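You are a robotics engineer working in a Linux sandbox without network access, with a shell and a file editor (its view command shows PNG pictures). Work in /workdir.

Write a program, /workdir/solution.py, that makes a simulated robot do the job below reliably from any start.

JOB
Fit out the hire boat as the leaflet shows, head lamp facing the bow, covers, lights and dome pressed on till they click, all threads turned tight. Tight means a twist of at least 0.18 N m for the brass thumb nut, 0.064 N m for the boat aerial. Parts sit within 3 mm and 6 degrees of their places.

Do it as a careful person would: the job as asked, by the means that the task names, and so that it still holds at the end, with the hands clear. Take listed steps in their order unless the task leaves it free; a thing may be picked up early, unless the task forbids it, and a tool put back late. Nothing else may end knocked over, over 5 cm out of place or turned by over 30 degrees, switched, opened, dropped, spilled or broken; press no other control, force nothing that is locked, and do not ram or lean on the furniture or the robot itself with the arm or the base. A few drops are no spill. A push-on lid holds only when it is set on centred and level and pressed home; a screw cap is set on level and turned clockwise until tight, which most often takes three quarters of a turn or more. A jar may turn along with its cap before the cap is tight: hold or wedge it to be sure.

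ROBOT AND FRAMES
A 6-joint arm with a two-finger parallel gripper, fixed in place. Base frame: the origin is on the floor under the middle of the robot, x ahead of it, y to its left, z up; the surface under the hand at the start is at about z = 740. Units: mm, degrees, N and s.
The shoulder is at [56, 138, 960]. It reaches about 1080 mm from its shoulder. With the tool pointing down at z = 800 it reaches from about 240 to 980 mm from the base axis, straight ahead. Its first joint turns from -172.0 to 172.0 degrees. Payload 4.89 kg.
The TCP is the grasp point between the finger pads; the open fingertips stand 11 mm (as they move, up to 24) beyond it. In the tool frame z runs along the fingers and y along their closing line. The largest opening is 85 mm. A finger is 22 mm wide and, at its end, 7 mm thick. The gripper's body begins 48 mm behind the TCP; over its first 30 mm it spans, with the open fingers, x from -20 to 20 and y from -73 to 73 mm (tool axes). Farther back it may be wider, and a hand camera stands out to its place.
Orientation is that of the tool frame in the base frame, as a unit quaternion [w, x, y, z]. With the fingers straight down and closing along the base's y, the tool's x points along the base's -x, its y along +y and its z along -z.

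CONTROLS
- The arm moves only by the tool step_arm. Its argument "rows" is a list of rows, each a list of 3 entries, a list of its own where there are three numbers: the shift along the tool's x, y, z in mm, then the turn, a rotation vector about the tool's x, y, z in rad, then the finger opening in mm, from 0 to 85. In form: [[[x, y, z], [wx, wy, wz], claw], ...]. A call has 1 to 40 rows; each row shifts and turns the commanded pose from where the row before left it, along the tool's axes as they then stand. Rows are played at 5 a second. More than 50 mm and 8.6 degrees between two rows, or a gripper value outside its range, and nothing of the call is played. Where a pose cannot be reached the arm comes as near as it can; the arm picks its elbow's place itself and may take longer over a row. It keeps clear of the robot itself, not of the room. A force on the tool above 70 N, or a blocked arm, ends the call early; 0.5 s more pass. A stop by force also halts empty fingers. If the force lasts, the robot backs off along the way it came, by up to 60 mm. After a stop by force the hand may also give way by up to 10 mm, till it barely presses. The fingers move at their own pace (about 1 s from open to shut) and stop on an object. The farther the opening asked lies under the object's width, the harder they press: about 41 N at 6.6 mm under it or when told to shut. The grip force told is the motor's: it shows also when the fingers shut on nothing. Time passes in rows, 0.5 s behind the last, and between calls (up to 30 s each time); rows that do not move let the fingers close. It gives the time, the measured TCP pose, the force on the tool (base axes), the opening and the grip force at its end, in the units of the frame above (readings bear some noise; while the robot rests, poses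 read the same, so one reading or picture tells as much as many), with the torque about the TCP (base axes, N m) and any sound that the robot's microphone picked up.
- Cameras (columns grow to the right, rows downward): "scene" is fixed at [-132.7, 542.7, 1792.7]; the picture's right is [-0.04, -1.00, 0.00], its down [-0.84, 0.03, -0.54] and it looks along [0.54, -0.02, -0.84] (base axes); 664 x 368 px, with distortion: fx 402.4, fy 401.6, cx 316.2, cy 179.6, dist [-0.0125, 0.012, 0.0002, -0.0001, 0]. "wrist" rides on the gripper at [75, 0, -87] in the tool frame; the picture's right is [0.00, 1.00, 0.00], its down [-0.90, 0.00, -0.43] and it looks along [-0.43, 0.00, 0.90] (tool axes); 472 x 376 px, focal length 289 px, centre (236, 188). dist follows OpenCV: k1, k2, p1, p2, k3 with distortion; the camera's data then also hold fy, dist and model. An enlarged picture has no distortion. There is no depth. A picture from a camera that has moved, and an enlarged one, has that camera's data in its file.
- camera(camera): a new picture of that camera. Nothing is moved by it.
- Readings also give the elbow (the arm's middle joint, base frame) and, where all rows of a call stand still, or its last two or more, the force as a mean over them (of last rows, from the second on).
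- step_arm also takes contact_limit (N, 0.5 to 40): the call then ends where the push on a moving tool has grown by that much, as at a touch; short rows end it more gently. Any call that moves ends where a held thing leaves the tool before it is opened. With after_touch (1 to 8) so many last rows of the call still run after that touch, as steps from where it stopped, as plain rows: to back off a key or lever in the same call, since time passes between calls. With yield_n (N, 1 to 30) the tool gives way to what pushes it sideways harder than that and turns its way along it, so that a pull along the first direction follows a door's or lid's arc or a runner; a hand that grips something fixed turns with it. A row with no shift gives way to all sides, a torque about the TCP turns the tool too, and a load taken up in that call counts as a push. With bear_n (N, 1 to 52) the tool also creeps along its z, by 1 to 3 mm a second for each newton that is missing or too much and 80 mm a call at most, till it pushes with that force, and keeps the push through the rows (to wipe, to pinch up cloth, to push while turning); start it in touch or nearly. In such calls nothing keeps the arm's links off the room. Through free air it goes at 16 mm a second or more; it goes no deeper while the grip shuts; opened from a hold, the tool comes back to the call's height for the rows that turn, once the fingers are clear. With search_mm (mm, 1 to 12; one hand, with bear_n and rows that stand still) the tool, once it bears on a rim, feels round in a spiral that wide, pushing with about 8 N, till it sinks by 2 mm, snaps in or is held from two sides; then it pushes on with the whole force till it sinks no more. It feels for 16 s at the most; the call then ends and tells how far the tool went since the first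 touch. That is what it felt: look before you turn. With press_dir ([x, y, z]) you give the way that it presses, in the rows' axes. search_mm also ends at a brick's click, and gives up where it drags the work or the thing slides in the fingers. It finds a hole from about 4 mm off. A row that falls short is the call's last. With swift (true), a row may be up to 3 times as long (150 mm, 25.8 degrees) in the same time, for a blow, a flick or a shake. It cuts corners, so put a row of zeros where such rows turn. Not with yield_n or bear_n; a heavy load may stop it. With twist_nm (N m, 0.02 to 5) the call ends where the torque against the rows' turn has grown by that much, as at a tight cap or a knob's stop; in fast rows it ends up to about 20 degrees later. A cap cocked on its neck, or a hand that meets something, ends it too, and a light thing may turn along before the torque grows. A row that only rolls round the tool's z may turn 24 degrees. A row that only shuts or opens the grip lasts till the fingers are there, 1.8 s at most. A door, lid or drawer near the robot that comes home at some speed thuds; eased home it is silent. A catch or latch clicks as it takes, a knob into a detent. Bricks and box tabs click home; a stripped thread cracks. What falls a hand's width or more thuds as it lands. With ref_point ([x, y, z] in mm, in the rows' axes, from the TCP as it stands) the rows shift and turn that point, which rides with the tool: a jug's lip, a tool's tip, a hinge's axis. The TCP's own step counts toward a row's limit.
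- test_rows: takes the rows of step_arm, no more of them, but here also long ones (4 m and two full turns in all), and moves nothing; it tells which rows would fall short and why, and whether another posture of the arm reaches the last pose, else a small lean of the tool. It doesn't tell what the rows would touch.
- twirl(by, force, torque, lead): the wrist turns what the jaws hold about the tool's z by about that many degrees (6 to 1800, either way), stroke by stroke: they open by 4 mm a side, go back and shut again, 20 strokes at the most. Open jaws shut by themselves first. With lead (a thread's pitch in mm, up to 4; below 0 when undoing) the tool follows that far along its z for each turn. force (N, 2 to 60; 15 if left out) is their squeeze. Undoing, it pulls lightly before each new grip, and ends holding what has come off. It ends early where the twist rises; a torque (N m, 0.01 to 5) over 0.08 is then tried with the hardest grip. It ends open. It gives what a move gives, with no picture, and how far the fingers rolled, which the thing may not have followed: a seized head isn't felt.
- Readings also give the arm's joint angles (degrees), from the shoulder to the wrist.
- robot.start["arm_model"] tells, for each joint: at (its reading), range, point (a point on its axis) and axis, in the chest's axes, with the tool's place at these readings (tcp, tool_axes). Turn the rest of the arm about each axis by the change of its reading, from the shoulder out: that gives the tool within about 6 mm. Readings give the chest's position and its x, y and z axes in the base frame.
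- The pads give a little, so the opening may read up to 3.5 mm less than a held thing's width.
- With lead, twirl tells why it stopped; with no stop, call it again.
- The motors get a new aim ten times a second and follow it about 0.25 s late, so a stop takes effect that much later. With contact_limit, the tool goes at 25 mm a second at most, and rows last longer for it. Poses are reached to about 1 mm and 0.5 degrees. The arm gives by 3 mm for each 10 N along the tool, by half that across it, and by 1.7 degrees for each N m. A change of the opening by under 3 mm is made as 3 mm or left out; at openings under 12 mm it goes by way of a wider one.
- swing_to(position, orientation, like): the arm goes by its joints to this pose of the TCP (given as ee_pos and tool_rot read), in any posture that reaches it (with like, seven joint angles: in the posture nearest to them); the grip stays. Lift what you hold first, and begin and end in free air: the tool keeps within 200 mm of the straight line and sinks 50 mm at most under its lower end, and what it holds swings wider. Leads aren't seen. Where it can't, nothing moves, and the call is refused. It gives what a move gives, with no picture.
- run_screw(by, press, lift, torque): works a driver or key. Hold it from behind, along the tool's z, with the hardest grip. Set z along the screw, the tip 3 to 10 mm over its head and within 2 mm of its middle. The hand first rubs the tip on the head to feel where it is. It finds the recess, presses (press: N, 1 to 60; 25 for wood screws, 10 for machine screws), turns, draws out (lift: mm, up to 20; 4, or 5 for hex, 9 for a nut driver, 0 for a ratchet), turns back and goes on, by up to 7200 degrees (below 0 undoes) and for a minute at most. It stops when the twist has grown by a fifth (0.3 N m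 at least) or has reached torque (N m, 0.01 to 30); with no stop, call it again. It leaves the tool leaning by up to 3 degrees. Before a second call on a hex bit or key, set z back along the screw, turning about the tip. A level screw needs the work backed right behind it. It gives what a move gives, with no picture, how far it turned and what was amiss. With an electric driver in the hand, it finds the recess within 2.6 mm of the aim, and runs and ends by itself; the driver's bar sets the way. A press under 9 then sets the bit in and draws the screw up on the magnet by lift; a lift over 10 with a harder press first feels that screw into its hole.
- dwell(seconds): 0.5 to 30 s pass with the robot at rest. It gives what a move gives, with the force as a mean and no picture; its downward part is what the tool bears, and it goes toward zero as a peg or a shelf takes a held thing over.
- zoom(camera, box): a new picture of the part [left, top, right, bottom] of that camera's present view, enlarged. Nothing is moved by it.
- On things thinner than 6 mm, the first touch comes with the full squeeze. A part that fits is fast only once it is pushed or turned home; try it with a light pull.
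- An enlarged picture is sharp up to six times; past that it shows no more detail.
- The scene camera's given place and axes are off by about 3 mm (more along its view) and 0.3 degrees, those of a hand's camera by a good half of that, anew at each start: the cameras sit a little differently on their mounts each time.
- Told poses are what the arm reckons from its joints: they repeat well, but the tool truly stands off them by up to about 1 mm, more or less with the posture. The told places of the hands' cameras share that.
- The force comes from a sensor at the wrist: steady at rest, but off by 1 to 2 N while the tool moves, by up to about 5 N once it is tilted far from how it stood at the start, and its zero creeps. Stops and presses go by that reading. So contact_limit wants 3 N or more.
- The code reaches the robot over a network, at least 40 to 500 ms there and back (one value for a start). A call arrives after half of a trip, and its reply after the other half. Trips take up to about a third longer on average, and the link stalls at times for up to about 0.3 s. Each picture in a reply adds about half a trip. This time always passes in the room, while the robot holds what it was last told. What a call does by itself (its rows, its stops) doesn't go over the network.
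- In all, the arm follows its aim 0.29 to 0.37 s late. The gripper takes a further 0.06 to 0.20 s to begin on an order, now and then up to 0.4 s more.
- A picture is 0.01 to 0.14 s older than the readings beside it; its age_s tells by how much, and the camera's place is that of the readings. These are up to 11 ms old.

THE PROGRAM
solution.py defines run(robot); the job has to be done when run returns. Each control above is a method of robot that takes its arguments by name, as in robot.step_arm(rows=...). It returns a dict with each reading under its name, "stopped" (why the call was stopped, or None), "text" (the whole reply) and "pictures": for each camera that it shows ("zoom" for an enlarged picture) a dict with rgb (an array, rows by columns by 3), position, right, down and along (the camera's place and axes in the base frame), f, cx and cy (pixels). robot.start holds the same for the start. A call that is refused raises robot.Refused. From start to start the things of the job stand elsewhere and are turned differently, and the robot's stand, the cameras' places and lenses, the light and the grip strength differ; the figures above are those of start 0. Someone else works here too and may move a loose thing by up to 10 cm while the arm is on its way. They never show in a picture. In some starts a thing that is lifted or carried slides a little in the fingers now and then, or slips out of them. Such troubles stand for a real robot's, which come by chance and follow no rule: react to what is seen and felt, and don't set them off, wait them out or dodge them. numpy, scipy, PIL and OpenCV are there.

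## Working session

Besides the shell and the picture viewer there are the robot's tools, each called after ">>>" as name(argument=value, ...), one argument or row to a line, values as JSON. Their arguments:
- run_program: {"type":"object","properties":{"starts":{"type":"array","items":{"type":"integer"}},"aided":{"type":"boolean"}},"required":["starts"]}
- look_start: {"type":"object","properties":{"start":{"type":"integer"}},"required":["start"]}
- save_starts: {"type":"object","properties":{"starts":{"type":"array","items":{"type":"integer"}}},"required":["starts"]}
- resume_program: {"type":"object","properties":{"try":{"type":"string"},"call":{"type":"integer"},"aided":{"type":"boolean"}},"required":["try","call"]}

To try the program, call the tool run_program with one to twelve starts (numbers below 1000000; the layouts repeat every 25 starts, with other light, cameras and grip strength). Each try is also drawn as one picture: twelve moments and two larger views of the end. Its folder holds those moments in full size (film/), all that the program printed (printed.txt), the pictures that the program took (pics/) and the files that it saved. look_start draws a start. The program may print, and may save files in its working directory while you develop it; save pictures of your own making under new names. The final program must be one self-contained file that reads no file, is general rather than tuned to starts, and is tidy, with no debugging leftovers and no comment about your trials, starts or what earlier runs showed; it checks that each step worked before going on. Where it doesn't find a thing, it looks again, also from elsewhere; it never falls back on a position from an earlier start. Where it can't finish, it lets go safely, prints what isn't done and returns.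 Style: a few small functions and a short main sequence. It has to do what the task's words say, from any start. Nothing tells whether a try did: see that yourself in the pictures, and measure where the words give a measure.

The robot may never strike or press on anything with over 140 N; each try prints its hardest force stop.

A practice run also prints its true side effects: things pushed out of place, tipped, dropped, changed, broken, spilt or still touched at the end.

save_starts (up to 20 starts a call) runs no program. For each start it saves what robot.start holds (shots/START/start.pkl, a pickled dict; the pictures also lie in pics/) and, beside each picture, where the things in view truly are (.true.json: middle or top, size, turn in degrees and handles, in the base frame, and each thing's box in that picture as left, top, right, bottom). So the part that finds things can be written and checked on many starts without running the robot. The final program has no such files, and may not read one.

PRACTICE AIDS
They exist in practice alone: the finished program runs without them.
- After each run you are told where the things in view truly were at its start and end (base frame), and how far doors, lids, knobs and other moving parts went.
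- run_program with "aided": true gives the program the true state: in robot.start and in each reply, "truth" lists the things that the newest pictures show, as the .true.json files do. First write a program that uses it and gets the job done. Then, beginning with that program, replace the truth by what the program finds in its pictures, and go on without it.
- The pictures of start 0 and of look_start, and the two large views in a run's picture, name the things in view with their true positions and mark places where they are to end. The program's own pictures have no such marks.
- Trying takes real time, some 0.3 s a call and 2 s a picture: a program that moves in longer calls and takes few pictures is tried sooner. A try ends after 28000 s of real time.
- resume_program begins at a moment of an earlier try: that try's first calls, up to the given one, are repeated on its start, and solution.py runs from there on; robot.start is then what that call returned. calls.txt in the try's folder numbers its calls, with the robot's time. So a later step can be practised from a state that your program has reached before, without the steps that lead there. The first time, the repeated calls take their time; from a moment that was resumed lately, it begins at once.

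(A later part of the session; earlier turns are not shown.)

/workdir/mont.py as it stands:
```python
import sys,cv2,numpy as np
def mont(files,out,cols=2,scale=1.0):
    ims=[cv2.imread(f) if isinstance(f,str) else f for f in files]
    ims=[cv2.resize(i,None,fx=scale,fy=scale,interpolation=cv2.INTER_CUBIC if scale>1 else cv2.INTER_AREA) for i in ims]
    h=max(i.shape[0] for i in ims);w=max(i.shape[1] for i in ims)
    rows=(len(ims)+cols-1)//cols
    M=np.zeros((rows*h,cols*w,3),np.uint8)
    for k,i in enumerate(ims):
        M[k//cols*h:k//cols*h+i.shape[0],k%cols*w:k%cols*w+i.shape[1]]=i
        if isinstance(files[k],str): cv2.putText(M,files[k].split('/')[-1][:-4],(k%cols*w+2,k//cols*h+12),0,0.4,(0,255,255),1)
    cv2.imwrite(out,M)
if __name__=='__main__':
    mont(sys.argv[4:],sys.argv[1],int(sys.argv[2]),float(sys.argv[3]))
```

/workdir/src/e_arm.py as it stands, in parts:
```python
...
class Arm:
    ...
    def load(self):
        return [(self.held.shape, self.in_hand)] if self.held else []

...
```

>>> run_program(
  starts=[0,2,4,5,6,7,8,9,10,11],
  aided=true,
)

```text
start 0: the program ran to its end; ended at 40 s after 27 calls; force stops 0; side effects: none; picture: runs/008_start0/film.png
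truly, at the start (base frame, mm): hire boat hull middle [562.0, 421.0, 827.0], turned -45.0 degrees; boat power pack middle [947.0, 165.0, 763.0], turned -36.0 degrees; boat power pack middle [760.0, 71.0, 763.0], turned 134.0 degrees; radio receiver middle [764.0, 451.0, 760.0], turned -1.0 degrees; speed controller middle [635.0, 578.0, 760.0], turned 18.0 degrees; drive motor middle [111.0, 576.0, 764.0], turned -166.0 degrees; drive motor middle [176.0, 705.0, 764.0], turned -124.0 degrees; bait hopper middle [224.0, 852.0, 767.0], turned -40.0 degrees; bait hopper middle [512.0, 781.0, 767.0], turned 165.0 degrees; boat cowl middle [338.0, 388.0, 761.0], turned 133.0 degrees; boat handle middle [559.0, 154.0, 761.0], turned 144.0 degrees; motor cover middle [393.0, 710.0, 760.0], turned 7.0 degrees; motor cover middle [254.0, 601.0, 760.0], turned -36.0 degrees; brass thumb nut middle [809.0, 139.0, 748.0], turned 103.0 degrees; brass thumb nut middle [714.0, 156.0, 748.0], turned 20.0 degrees; red side light middle [949.0, 252.0, 751.0], turned -23.0 degrees
truly, at the end (base frame, mm): hire boat hull middle [562.0, 421.0, 827.0], turned -45.0 degrees; boat power pack middle [760.0, 71.0, 763.0], turned 134.0 degrees; speed controller middle [635.0, 578.0, 760.0], turned 18.0 degrees; drive motor middle [111.0, 576.0, 764.0], turned -166.0 degrees; drive motor middle [176.0, 705.0, 764.0], turned -124.0 degrees; bait hopper middle [224.0, 852.0, 767.0], turned -40.0 degrees; bait hopper middle [512.0, 781.0, 767.0], turned 165.0 degrees; boat cowl middle [338.0, 388.0, 761.0], turned 133.0 degrees; boat handle middle [559.0, 154.0, 761.0], turned 144.0 degrees; motor cover middle [393.0, 710.0, 760.0], turned 7.0 degrees; motor cover middle [254.0, 601.0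, 760.0], turned -36.0 degrees; brass thumb nut middle [809.0, 139.0, 748.0], turned 103.0 degrees; brass thumb nut middle [714.0, 156.0, 748.0], turned 20.0 degrees; boat aerial middle [217.0, 650.0, 818.0], turned -51.0 degrees
[ 0.   -0.14 -0.99] [  9. -10. 104.  98.  72.  99.] 3.4;[-0.09 -0.11 -0.99] [-16.  16.  78. 101.  74. 114.] 3.9;[-0.12 -0.07 -0.99] [  3.  44.  36.  96.  82. 154.] 4.0;[-0.04 -0.13 -0.99] [ 26.  31.  57. 102.  78. 137.] 4.2;[ 0.05 -0.13 -0.99] [ 53.  40.  43.  92.  76. 124.] 4.0;[ 0.12 -0.07 -0.99] [54. 12. 80. 91. 72. 84.] 3.4;

start 2: the program ran to its end; ended at 41 s after 27 calls; force stops 0; side effects: none; picture: runs/008_start2/film.png
truly, at the start (base frame, mm): hire boat hull middle [544.0, 479.0, 827.0], turned -46.0 degrees; boat power pack middle [794.0, 326.0, 763.0], turned 179.0 degrees; boat power pack middle [928.0, 82.0, 763.0], turned -79.0 degrees; radio receiver middle [679.0, 166.0, 760.0], turned 40.0 degrees; speed controller middle [848.0, 198.0, 760.0], turned 146.0 degrees; drive motor middle [662.0, 578.0, 764.0], turned -25.0 degrees; drive motor middle [136.0, 689.0, 764.0], turned 143.0 degrees; bait hopper middle [473.0, 806.0, 767.0], turned 52.0 degrees; bait hopper middle [344.0, 719.0, 767.0], turned 55.0 degrees; boat cowl middle [338.0, 409.0, 761.0], turned -59.0 degrees; boat handle middle [560.0, 182.0, 761.0], turned -55.0 degrees; motor cover middle [107.0, 757.0, 760.0], turned -28.0 degrees; motor cover middle [219.0, 805.0, 760.0], turned -71.0 degrees; brass thumb nut middle [870.0, 253.0, 748.0], turned -127.0 degrees; brass thumb nut middle [667.0, 43.0, 748.0], turned -52.0 degrees; red side light middle [758.0, 61.0, 751.0], turned -12.0 degrees
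truly, at the end (base frame, mm): hire boat hull middle [544.0, 479.0, 827.0], turned -46.0 degrees; boat power pack middle [794.0, 326.0, 763.0], turned 179.0 degrees; boat power pack middle [928.0, 82.0, 763.0], turned -79.0 degrees; radio receiver middle [679.0, 166.0, 760.0], turned 40.0 degrees; speed controller middle [848.0, 198.0, 760.0], turned 146.0 degrees; drive motor middle [662.0, 578.0, 764.0], turned -25.0 degrees; drive motor middle [136.0, 689.0, 764.0], turned 143.0 degrees; bait hopper middle [473.0, 806.0, 767.0], turned 52.0 degrees; bait hopper middle [344.0, 719.0, 767.0], turned 55.0 degrees; boat cowl middle [338.0, 409.0, 761.0], turned -59.0 degrees; boat handle middle [560.0, 182.0, 761.0], turned -55.0 degrees; motor cover middle [107.0, 757.0, 760.0], turned -28.0 degrees; motor cover middle [219.0, 805.0, 760.0], turned -71.0 degrees; brass thumb nut middle [870.0, 253.0, 748.0], turned -127.0 degrees; brass thumb nut middle [667.0, 43.0, 748.0], turned -52.0 degrees; red side light middle [758.0, 61.0, 751.0], turned -12.0 degrees
[-0.   -0.14 -0.99] [ 17.  -7. 103. 101.  73. 108.] 3.1;[-0.09 -0.11 -0.99] [-12.  12.  83. 104.  75. 119.] 4.3;[-0.12 -0.06 -0.99] [  7.  43.  39.  98.  83. 158.] 3.3;[-0.05 -0.13 -0.99] [ 30.  36.  51. 100.  79. 142.] 3.7;[-0.   -0.14 -0.99] [ 58.  45.  35.  95.  81. 149.] 4.6;[ 0.09 -0.11 -0.99] [ 60.  15.  78.  99.  74. 110.] 3.1;

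start 4: the program ran to its end; ended at 40 s after 27 calls; force stops 0; side effects: none; picture: runs/008_start4/film.png
truly, at the start (base frame, mm): hire boat hull middle [627.0, 268.0, 827.0], turned -47.0 degrees; boat power pack middle [975.0, -108.0, 763.0], turned 139.0 degrees; boat power pack middle [880.0, 106.0, 763.0], turned 52.0 degrees; radio receiver middle [809.0, -128.0, 760.0], turned -88.0 degrees; speed controller middle [533.0, 118.0, 760.0], turned -52.0 degrees; drive motor middle [378.0, 453.0, 764.0], turned 7.0 degrees; drive motor middle [142.0, 540.0, 764.0], turned 2.0 degrees; bait hopper middle [474.0, 554.0, 767.0], turned 26.0 degrees; bait hopper middle [351.0, 661.0, 767.0], turned 141.0 degrees; boat cowl middle [399.0, 248.0, 761.0], turned 141.0 degrees; boat handle middle [645.0, 14.0, 761.0], turned -43.0 degrees; motor cover middle [190.0, 467.0, 760.0], turned 0.0 degrees; motor cover middle [309.0, 484.0, 760.0], turned 176.0 degrees; brass thumb nut middle [822.0, -17.0, 748.0], turned 97.0 degrees; brass thumb nut middle [939.0, 15.0, 748.0], turned 42.0 degrees; red side light middle [809.0, 46.0, 751.0], turned 44.0 degrees
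truly, at the end (base frame, mm): hire boat hull middle [627.0, 268.0, 827.0], turned -47.0 degrees; boat power pack middle [975.0, -108.0, 763.0], turned 139.0 degrees; boat power pack middle [880.0, 106.0, 763.0], turned 52.0 degrees; radio receiver middle [809.0, -128.0, 760.0], turned -88.0 degrees; speed controller middle [533.0, 118.0, 760.0], turned -52.0 degrees; drive motor middle [378.0, 453.0, 764.0], turned 7.0 degrees; drive motor middle [142.0, 540.0, 764.0], turned 2.0 degrees; bait hopper middle [474.0, 554.0, 767.0], turned 26.0 degrees; bait hopper middle [351.0, 661.0, 767.0], turned 141.0 degrees; boat cowl middle [399.0, 248.0, 761.0], turned 141.0 degrees; boat handle middle [645.0, 14.0, 761.0], turned -43.0 degrees; motor cover middle [190.0, 467.0, 760.0], turned 0.0 degrees; motor cover middle [309.0, 484.0, 760.0], turned 176.0 degrees; brass thumb nut middle [822.0, -17.0, 748.0], turned 97.0 degrees; brass thumb nut middle [939.0, 15.0, 748.0], turned 42.0 degrees; red side light middle [809.0, 46.0, 751.0], turned 44.0 degrees
[-0.05 -0.13 -0.99] [-11. -12. 106.  96.  73. 100.] 3.2;[-0.12 -0.07 -0.99] [-27.  22.  70. 102.  76. 124.] 3.8;[-0.14 -0.02 -0.99] [ -6.  52.  22.  91.  85. 164.] 3.1;[-0.05 -0.13 -0.99] [ 12.  29.  61.  99.  75. 123.] 3.7;[ 0.05 -0.13 -0.99] [ 40.  25.  65.  97.  74. 111.] 3.5;[ 0.09 -0.11 -0.99] [38. -5. 99. 93. 72. 87.] 3.1;

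start 5: the program ran to its end; ended at 47 s after 27 calls; force stops 0; side effects: none; picture: runs/008_start5/film.png
truly, at the start (base frame, mm): hire boat hull middle [669.0, 324.0, 827.0], turned -45.0 degrees; boat power pack middle [1057.0, -17.0, 763.0], turned -162.0 degrees; boat power pack middle [868.0, -21.0, 763.0], turned -176.0 degrees; radio receiver middle [836.0, 129.0, 760.0], turned -139.0 degrees; speed controller middle [830.0, -128.0, 760.0], turned -162.0 degrees; drive motor middle [439.0, 728.0, 764.0], turned 180.0 degrees; drive motor middle [506.0, 541.0, 764.0], turned 153.0 degrees; bait hopper middle [224.0, 534.0, 767.0], turned 26.0 degrees; bait hopper middle [600.0, 674.0, 767.0], turned 33.0 degrees; boat cowl middle [477.0, 299.0, 761.0], turned -46.0 degrees; boat handle middle [638.0, 85.0, 761.0], turned -31.0 degrees; motor cover middle [419.0, 492.0, 760.0], turned -128.0 degrees; motor cover middle [338.0, 578.0, 760.0], turned -52.0 degrees; brass thumb nut middle [929.0, 291.0, 748.0], turned 107.0 degrees; brass thumb nut middle [907.0, 53.0, 748.0], turned -23.0 degrees; red side light middle [924.0, -183.0, 751.0], turned -76.0 degrees
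truly, at the end (base frame, mm): hire boat hull middle [669.0, 324.0, 827.0], turned -45.0 degrees; boat power pack middle [1057.0, -17.0, 763.0], turned -162.0 degrees; boat power pack middle [868.0, -21.0, 763.0], turned -176.0 degrees; radio receiver middle [836.0, 129.0, 760.0], turned -139.0 degrees; speed controller middle [830.0, -128.0, 760.0], turned -162.0 degrees; drive motor middle [439.0, 728.0, 764.0], turned 180.0 degrees; drive motor middle [506.0, 541.0, 764.0], turned 153.0 degrees; bait hopper middle [224.0, 534.0, 767.0], turned 26.0 degrees; bait hopper middle [600.0, 674.0, 767.0], turned 33.0 degrees; boat cowl middle [477.0, 299.0, 761.0], turned -46.0 degrees; boat handle middle [638.0, 85.0, 761.0], turned -31.0 degrees; motor cover middle [419.0, 492.0, 760.0], turned -128.0 degrees; motor cover middle [338.0, 578.0, 760.0], turned -52.0 degrees; brass thumb nut middle [929.0, 291.0, 748.0], turned 107.0 degrees; brass thumb nut middle [907.0, 53.0, 748.0], turned -23.0 degrees; red side light middle [924.0, -183.0, 751.0], turned -76.0 degrees
[-0.05 -0.14 -0.99] [ -3.  -4. 100. 101.  74. 108.] 3.9;[-0.13 -0.06 -0.99] [-20.  29.  61. 101.  77. 131.] 4.3;[ 0.06  0.03 -1.  ] [ -9.  41.  50. 115.  72. 145.] 4.1;[-0.05 -0.13 -0.99] [ 16.  38.  45.  94.  76. 127.] 4.3;[ 0.05 -0.13 -0.99] [ 42.  35.  50.  92.  74. 112.] 4.2;[ 0.09 -0.11 -0.99] [39.  2. 92. 94. 73. 90.] 3.9;

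start 6: the program ran to its end; ended at 48 s after 27 calls; force stops 0; side effects: none; picture: runs/008_start6/film.png
truly, at the start (base frame, mm): hire boat hull middle [371.0, -443.0, 827.0], turned -137.0 degrees; boat power pack middle [275.0, -762.0, 763.0], turned -48.0 degrees; boat power pack middle [57.0, -909.0, 763.0], turned -21.0 degrees; radio receiver middle [121.0, -623.0, 760.0], turned 76.0 degrees; speed controller middle [363.0, -727.0, 760.0], turned 26.0 degrees; drive motor middle [540.0, -554.0, 764.0], turned -117.0 degrees; drive motor middle [705.0, -30.0, 764.0], turned 45.0 degrees; bait hopper middle [696.0, -157.0, 767.0], turned -126.0 degrees; bait hopper middle [847.0, -353.0, 767.0], turned 95.0 degrees; boat cowl middle [334.0, -235.0, 761.0], turned -131.0 degrees; boat handle middle [138.0, -415.0, 761.0], turned -122.0 degrees; motor cover middle [679.0, -475.0, 760.0], turned -97.0 degrees; motor cover middle [557.0, -49.0, 760.0], turned -118.0 degrees; brass thumb nut middle [66.0, -669.0, 748.0], turned -60.0 degrees; brass thumb nut middle [38.0, -616.0, 748.0], turned 110.0 degrees; red side light middle [169.0, -768.0, 751.0], turned -54.0 degrees
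truly, at the end (base frame, mm): hire boat hull middle [371.0, -443.0, 827.0], turned -137.0 degrees; boat power pack middle [275.0, -762.0, 763.0], turned -48.0 degrees; boat power pack middle [57.0, -909.0, 763.0], turned -21.0 degrees; radio receiver middle [121.0, -623.0, 760.0], turned 76.0 degrees; speed controller middle [363.0, -727.0, 760.0], turned 26.0 degrees; drive motor middle [540.0, -554.0, 764.0], turned -117.0 degrees; drive motor middle [705.0, -30.0, 764.0], turned 45.0 degrees; bait hopper middle [696.0, -157.0, 767.0], turned -126.0 degrees; bait hopper middle [847.0, -353.0, 767.0], turned 95.0 degrees; boat cowl middle [334.0, -235.0, 761.0], turned -131.0 degrees; boat handle middle [138.0, -415.0, 761.0], turned -122.0 degrees; motor cover middle [679.0, -475.0, 760.0], turned -97.0 degrees; motor cover middle [557.0, -49.0, 760.0], turned -118.0 degrees; brass thumb nut middle [66.0, -669.0, 748.0], turned -60.0 degrees; brass thumb nut middle [38.0, -616.0, 748.0], turned 110.0 degrees; red side light middle [169.0, -768.0, 751.0], turned -54.0 degrees
[-0.14  0.03 -0.99] [-98. -27. 115.  89.  73.  93.] 4.8;[-0.1   0.09 -0.99] [-115.   -1.   95.   99.   73.  107.] 4.2;[-0.09  0.11 -0.99] [-98.  31.  58. 100.  77. 133.] 4.0;[-0.14  0.02 -0.99] [-73.  17.  77. 102.  74. 118.] 4.7;[-0.09 -0.1  -0.99] [-41.  29.  57.  86.  72.  89.] 4.7;[ 0.   -0.14 -0.99] [-35.   6.  86.  82.  76.  54.] 4.3;

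start 7: the program ran to its end; ended at 49 s after 27 calls; force stops 0; side effects: none; picture: runs/008_start7/film.png
truly, at the start (base frame, mm): hire boat hull middle [540.0, 488.0, 827.0], turned 134.0 degrees; boat power pack middle [888.0, 138.0, 763.0], turned -141.0 degrees; boat power pack middle [652.0, 74.0, 763.0], turned -156.0 degrees; radio receiver middle [701.0, 223.0, 760.0], turned -176.0 degrees; speed controller middle [837.0, 349.0, 760.0], turned -37.0 degrees; drive motor middle [535.0, 865.0, 764.0], turned 116.0 degrees; drive motor middle [221.0, 875.0, 764.0], turned -161.0 degrees; bait hopper middle [320.0, 686.0, 767.0], turned 53.0 degrees; bait hopper middle [278.0, 778.0, 767.0], turned 50.0 degrees; boat cowl middle [291.0, 426.0, 761.0], turned -53.0 degrees; boat handle middle [548.0, 235.0, 761.0], turned -40.0 degrees; motor cover middle [146.0, 796.0, 760.0], turned -175.0 degrees; motor cover middle [128.0, 606.0, 760.0], turned -111.0 degrees; brass thumb nut middle [782.0, 300.0, 748.0], turned 42.0 degrees; brass thumb nut middle [439.0, 264.0, 748.0], turned -141.0 degrees; red side light middle [779.0, -43.0, 751.0], turned -42.0 degrees
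truly, at the end (base frame, mm): hire boat hull middle [540.0, 488.0, 827.0], turned 134.0 degrees; boat power pack middle [888.0, 138.0, 763.0], turned -141.0 degrees; boat power pack middle [652.0, 74.0, 763.0], turned -156.0 degrees; radio receiver middle [701.0, 223.0, 760.0], turned -176.0 degrees; speed controller middle [837.0, 349.0, 760.0], turned -37.0 degrees; drive motor middle [535.0, 865.0, 764.0], turned 116.0 degrees; drive motor middle [221.0, 875.0, 764.0], turned -161.0 degrees; bait hopper middle [320.0, 686.0, 767.0], turned 53.0 degrees; bait hopper middle [278.0, 778.0, 767.0], turned 50.0 degrees; boat cowl middle [291.0, 426.0, 761.0], turned -53.0 degrees; boat handle middle [548.0, 235.0, 761.0], turned -40.0 degrees; motor cover middle [146.0, 796.0, 760.0], turned -175.0 degrees; motor cover middle [128.0, 606.0, 760.0], turned -111.0 degrees; brass thumb nut middle [782.0, 300.0, 748.0], turned 42.0 degrees; brass thumb nut middle [439.0, 264.0, 748.0], turned -141.0 degrees; red side light middle [779.0, -43.0, 751.0], turned -42.0 degrees
[ 0.05 -0.13 -0.99] [18. -2. 96. 93. 72. 88.] 4.3;[ 0.   -0.14 -0.99] [-12.  22.  67.  85.  73.  77.] 5.3;[-0.09 -0.11 -0.99] [  5.  46.  32.  91.  78. 136.] 4.7;[ 0.   -0.14 -0.99] [ 29.  41.  41.  91.  75. 121.] 4.3;[ 0.04 -0.13 -0.99] [ 57.  54.  16.  82.  76. 128.] 5.9;[ 0.12 -0.08 -0.99] [60. 22. 68. 90. 73. 90.] 4.1;

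start 8: the program ran to its end; ended at 46 s after 27 calls; force stops 0; side effects: none; picture: runs/008_start8/film.png
truly, at the start (base frame, mm): hire boat hull middle [693.0, 424.0, 827.0], turned -43.0 degrees; boat power pack middle [804.0, -23.0, 763.0], turned 65.0 degrees; boat power pack middle [955.0, 267.0, 763.0], turned 126.0 degrees; radio receiver middle [1046.0, 162.0, 760.0], turned -108.0 degrees; speed controller middle [863.0, 165.0, 760.0], turned -177.0 degrees; drive motor middle [295.0, 635.0, 764.0], turned -119.0 degrees; drive motor middle [261.0, 780.0, 764.0], turned 168.0 degrees; bait hopper middle [549.0, 744.0, 767.0], turned -19.0 degrees; bait hopper middle [406.0, 709.0, 767.0], turned 155.0 degrees; boat cowl middle [549.0, 339.0, 761.0], turned -45.0 degrees; boat handle middle [644.0, 133.0, 761.0], turned -40.0 degrees; motor cover middle [247.0, 577.0, 760.0], turned 31.0 degrees; motor cover middle [457.0, 583.0, 760.0], turned -143.0 degrees; brass thumb nut middle [893.0, 16.0, 748.0], turned 160.0 degrees; brass thumb nut middle [915.0, 107.0, 748.0], turned 40.0 degrees; red side light middle [758.0, 148.0, 751.0], turned -159.0 degrees
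truly, at the end (base frame, mm): hire boat hull middle [693.0, 424.0, 827.0], turned -43.0 degrees; boat power pack middle [804.0, -23.0, 763.0], turned 65.0 degrees; boat power pack middle [955.0, 267.0, 763.0], turned 126.0 degrees; radio receiver middle [1046.0, 162.0, 760.0], turned -108.0 degrees; speed controller middle [863.0, 165.0, 760.0], turned -177.0 degrees; drive motor middle [295.0, 635.0, 764.0], turned -119.0 degrees; drive motor middle [261.0, 780.0, 764.0], turned 168.0 degrees; bait hopper middle [549.0, 744.0, 767.0], turned -19.0 degrees; bait hopper middle [406.0, 709.0, 767.0], turned 155.0 degrees; boat cowl middle [549.0, 339.0, 761.0], turned -45.0 degrees; boat handle middle [644.0, 133.0, 761.0], turned -40.0 degrees; motor cover middle [247.0, 577.0, 760.0], turned 31.0 degrees; motor cover middle [457.0, 583.0, 760.0], turned -143.0 degrees; brass thumb nut middle [893.0, 16.0, 748.0], turned 160.0 degrees; brass thumb nut middle [915.0, 107.0, 748.0], turned 40.0 degrees; red side light middle [758.0, 148.0, 751.0], turned -159.0 degrees
[-0.   -0.14 -0.99] [ 6.  8. 86. 97. 72. 97.] 4.1;[-0.09 -0.11 -0.99] [-13.  38.  45.  91.  74. 118.] 4.2;[ 0.06  0.03 -1.  ] [ -1.  50.  34. 110.  76. 153.] 3.7;[-0.09 -0.11 -0.99] [ 25.  51.  25.  92.  83. 156.] 4.8;[-0.   -0.14 -0.99] [ 48.  46.  33.  92.  78. 139.] 5.4;[ 0.09 -0.1  -0.99] [44. 14. 80. 95. 73. 95.] 5.6;

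start 9: the program ran to its end; ended at 39 s after 27 calls; force stops 0; side effects: none; picture: runs/008_start9/film.png
truly, at the start (base frame, mm): hire boat hull middle [586.0, 451.0, 827.0], turned -46.0 degrees; boat power pack middle [789.0, 255.0, 763.0], turned 56.0 degrees; boat power pack middle [1028.0, 275.0, 763.0], turned -59.0 degrees; radio receiver middle [691.0, 76.0, 760.0], turned -92.0 degrees; speed controller middle [850.0, 340.0, 760.0], turned 176.0 degrees; drive motor middle [623.0, 708.0, 764.0], turned 90.0 degrees; drive motor middle [374.0, 813.0, 764.0], turned 145.0 degrees; bait hopper middle [415.0, 717.0, 767.0], turned 69.0 degrees; bait hopper middle [273.0, 845.0, 767.0], turned -92.0 degrees; boat cowl middle [380.0, 424.0, 761.0], turned 137.0 degrees; boat handle middle [594.0, 207.0, 761.0], turned -43.0 degrees; motor cover middle [143.0, 696.0, 760.0], turned -16.0 degrees; motor cover middle [277.0, 625.0, 760.0], turned 35.0 degrees; brass thumb nut middle [805.0, 104.0, 748.0], turned 124.0 degrees; brass thumb nut middle [946.0, 48.0, 748.0], turned -146.0 degrees; red side light middle [688.0, 185.0, 751.0], turned -119.0 degrees
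truly, at the end (base frame, mm): hire boat hull middle [586.0, 451.0, 827.0], turned -46.0 degrees; boat power pack middle [789.0, 255.0, 763.0], turned 56.0 degrees; boat power pack middle [1028.0, 275.0, 763.0], turned -59.0 degrees; radio receiver middle [691.0, 76.0, 760.0], turned -92.0 degrees; speed controller middle [850.0, 340.0, 760.0], turned 176.0 degrees; drive motor middle [623.0, 708.0, 764.0], turned 90.0 degrees; drive motor middle [374.0, 813.0, 764.0], turned 145.0 degrees; bait hopper middle [415.0, 717.0, 767.0], turned 69.0 degrees; bait hopper middle [273.0, 845.0, 767.0], turned -92.0 degrees; boat cowl middle [380.0, 424.0, 761.0], turned 137.0 degrees; boat handle middle [594.0, 207.0, 761.0], turned -43.0 degrees; motor cover middle [143.0, 696.0, 760.0], turned -16.0 degrees; motor cover middle [277.0, 625.0, 760.0], turned 35.0 degrees; brass thumb nut middle [805.0, 104.0, 748.0], turned 124.0 degrees; brass thumb nut middle [946.0, 48.0, 748.0], turned -146.0 degrees; red side light middle [688.0, 185.0, 751.0], turned -119.0 degrees
[-0.   -0.14 -0.99] [ 12.  -4.  99.  99.  73. 103.] 2.7;[-0.09 -0.1  -0.99] [-14.  18.  76. 102.  74. 117.] 3.7;[-0.12 -0.07 -0.99] [  4.  51.  24.  91.  83. 155.] 3.1;[-0.05 -0.13 -0.99] [ 27.  38.  46.  97.  78. 138.] 3.6;[ 0.06 -0.13 -0.99] [ 53.  49.  26.  85.  76. 124.] 3.6;[ 0.12 -0.07 -0.99] [54. 19. 72. 89. 72. 84.] 3.3;

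start 10: the program ran to its end; ended at 45 s after 27 calls; force stops 0; side effects: none; picture: runs/008_start10/film.png
truly, at the start (base frame, mm): hire boat hull middle [658.0, 410.0, 827.0], turned -41.0 degrees; boat power pack middle [880.0, -58.0, 763.0], turned -35.0 degrees; boat power pack middle [965.0, -33.0, 763.0], turned -147.0 degrees; radio receiver middle [945.0, 133.0, 760.0], turned 178.0 degrees; speed controller middle [828.0, 26.0, 760.0], turned 151.0 degrees; drive motor middle [460.0, 798.0, 764.0], turned 8.0 degrees; drive motor middle [608.0, 742.0, 764.0], turned 77.0 degrees; bait hopper middle [506.0, 687.0, 767.0], turned 25.0 degrees; bait hopper middle [346.0, 778.0, 767.0], turned -47.0 degrees; boat cowl middle [315.0, 434.0, 761.0], turned 137.0 degrees; boat handle middle [560.0, 273.0, 761.0], turned 126.0 degrees; motor cover middle [297.0, 620.0, 760.0], turned -15.0 degrees; motor cover middle [190.0, 696.0, 760.0], turned -29.0 degrees; brass thumb nut middle [938.0, 51.0, 748.0], turned -104.0 degrees; brass thumb nut middle [747.0, 119.0, 748.0], turned 167.0 degrees; red side light middle [901.0, 261.0, 751.0], turned -41.0 degrees
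truly, at the end (base frame, mm): hire boat hull middle [658.0, 410.0, 827.0], turned -41.0 degrees; boat power pack middle [880.0, -58.0, 763.0], turned -35.0 degrees; boat power pack middle [965.0, -33.0, 763.0], turned -147.0 degrees; radio receiver middle [945.0, 133.0, 760.0], turned 178.0 degrees; speed controller middle [828.0, 26.0, 760.0], turned 151.0 degrees; drive motor middle [460.0, 798.0, 764.0], turned 8.0 degrees; drive motor middle [608.0, 742.0, 764.0], turned 77.0 degrees; bait hopper middle [506.0, 687.0, 767.0], turned 25.0 degrees; bait hopper middle [346.0, 778.0, 767.0], turned -47.0 degrees; boat cowl middle [315.0, 434.0, 761.0], turned 137.0 degrees; boat handle middle [560.0, 273.0, 761.0], turned 126.0 degrees; motor cover middle [297.0, 620.0, 760.0], turned -15.0 degrees; motor cover middle [190.0, 696.0, 760.0], turned -29.0 degrees; brass thumb nut middle [938.0, 51.0, 748.0], turned -104.0 degrees; brass thumb nut middle [747.0, 119.0, 748.0], turned 167.0 degrees; head lamp middle [801.0, 83.0, 755.0], turned -24.0 degrees
[-0.   -0.14 -0.99] [ 5.  3. 92. 96. 73. 96.] 3.2;[-0.09 -0.11 -0.99] [-14.  34.  52.  94.  75. 117.] 4.7;[ 0.05  0.06 -1.  ] [ -5.  54.  26.  97.  66. 129.] 4.1;[-0.   -0.14 -0.99] [ 21.  55.  14.  75.  74. 112.] 4.3;[ 0.09 -0.1  -0.99] [47. 53. 16. 72. 73. 97.] 4.0;[ 0.14 -0.03 -0.99] [47. 19. 69. 79. 76. 56.] 3.8;

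start 11: the program ran to its end; ended at 40 s after 27 calls; force stops 0; side effects: none; picture: runs/008_start11/film.png
truly, at the start (base frame, mm): hire boat hull middle [564.0, 430.0, 827.0], turned -45.0 degrees; boat power pack middle [1093.0, 263.0, 763.0], turned -27.0 degrees; boat power pack middle [813.0, 100.0, 763.0], turned -163.0 degrees; radio receiver middle [710.0, 167.0, 760.0], turned 41.0 degrees; speed controller middle [658.0, 20.0, 760.0], turned -74.0 degrees; drive motor middle [339.0, 855.0, 764.0], turned -124.0 degrees; drive motor middle [225.0, 809.0, 764.0], turned -172.0 degrees; bait hopper middle [408.0, 736.0, 767.0], turned 142.0 degrees; bait hopper middle [314.0, 669.0, 767.0], turned -50.0 degrees; boat cowl middle [379.0, 388.0, 761.0], turned -44.0 degrees; boat handle middle [609.0, 170.0, 761.0], turned -41.0 degrees; motor cover middle [156.0, 687.0, 760.0], turned -124.0 degrees; motor cover middle [109.0, 630.0, 760.0], turned -60.0 degrees; brass thumb nut middle [884.0, 186.0, 748.0], turned -68.0 degrees; brass thumb nut middle [795.0, -93.0, 748.0], turned -91.0 degrees; red side light middle [734.0, 31.0, 751.0], turned -44.0 degrees
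truly, at the end (base frame, mm): hire boat hull middle [564.0, 430.0, 827.0], turned -45.0 degrees; boat power pack middle [1093.0, 263.0, 763.0], turned -27.0 degrees; boat power pack middle [813.0, 100.0, 763.0], turned -163.0 degrees; radio receiver middle [710.0, 167.0, 760.0], turned 41.0 degrees; speed controller middle [658.0, 20.0, 760.0], turned -74.0 degrees; drive motor middle [339.0, 855.0, 764.0], turned -124.0 degrees; drive motor middle [225.0, 809.0, 764.0], turned -172.0 degrees; bait hopper middle [408.0, 736.0, 767.0], turned 142.0 degrees; bait hopper middle [314.0, 669.0, 767.0], turned -50.0 degrees; boat cowl middle [379.0, 388.0, 761.0], turned -44.0 degrees; boat handle middle [609.0, 170.0, 761.0], turned -41.0 degrees; motor cover middle [156.0, 687.0, 760.0], turned -124.0 degrees; motor cover middle [109.0, 630.0, 760.0], turned -60.0 degrees; brass thumb nut middle [884.0, 186.0, 748.0], turned -68.0 degrees; brass thumb nut middle [795.0, -93.0, 748.0], turned -91.0 degrees; red side light middle [734.0, 31.0, 751.0], turned -44.0 degrees
[ 0.   -0.14 -0.99] [ 10.  -8. 103.  98.  73. 101.] 3.2;[-0.09 -0.1  -0.99] [-16.  16.  78. 102.  74. 115.] 3.9;[-0.12 -0.08 -0.99] [  4.  46.  34.  95.  82. 154.] 4.0;[-0.05 -0.13 -0.99] [ 26.  33.  55. 100.  78. 138.] 3.6;[ 0.05 -0.13 -0.99] [ 53.  41.  41.  92.  75. 124.] 3.7;[ 0.12 -0.07 -0.99] [55. 14. 79. 91. 73. 85.] 3.3;
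```

```bash
cd /workdir; ls runs; python3 - <<'E'
import pickle,glob
from mont import mont
ims=[]
for s in range(12):
    f=sorted(glob.glob(f'runs/00[78]_start{s}/views.pkl'))[-1];d=pickle.load(open(f,'rb'))
    ims+=[d[i][1]['rgb'][...,::-1].copy() for i in (4,8)]
mont(ims,'tmp/a.png',6,.7)
E
```

```text
002_start1
003_start0
004_start0
005_start0
006_start0
007_start1
007_start3
008_start0
008_start10
008_start11
008_start2
008_start4
008_start5
008_start6
008_start7
008_start8
008_start9
```

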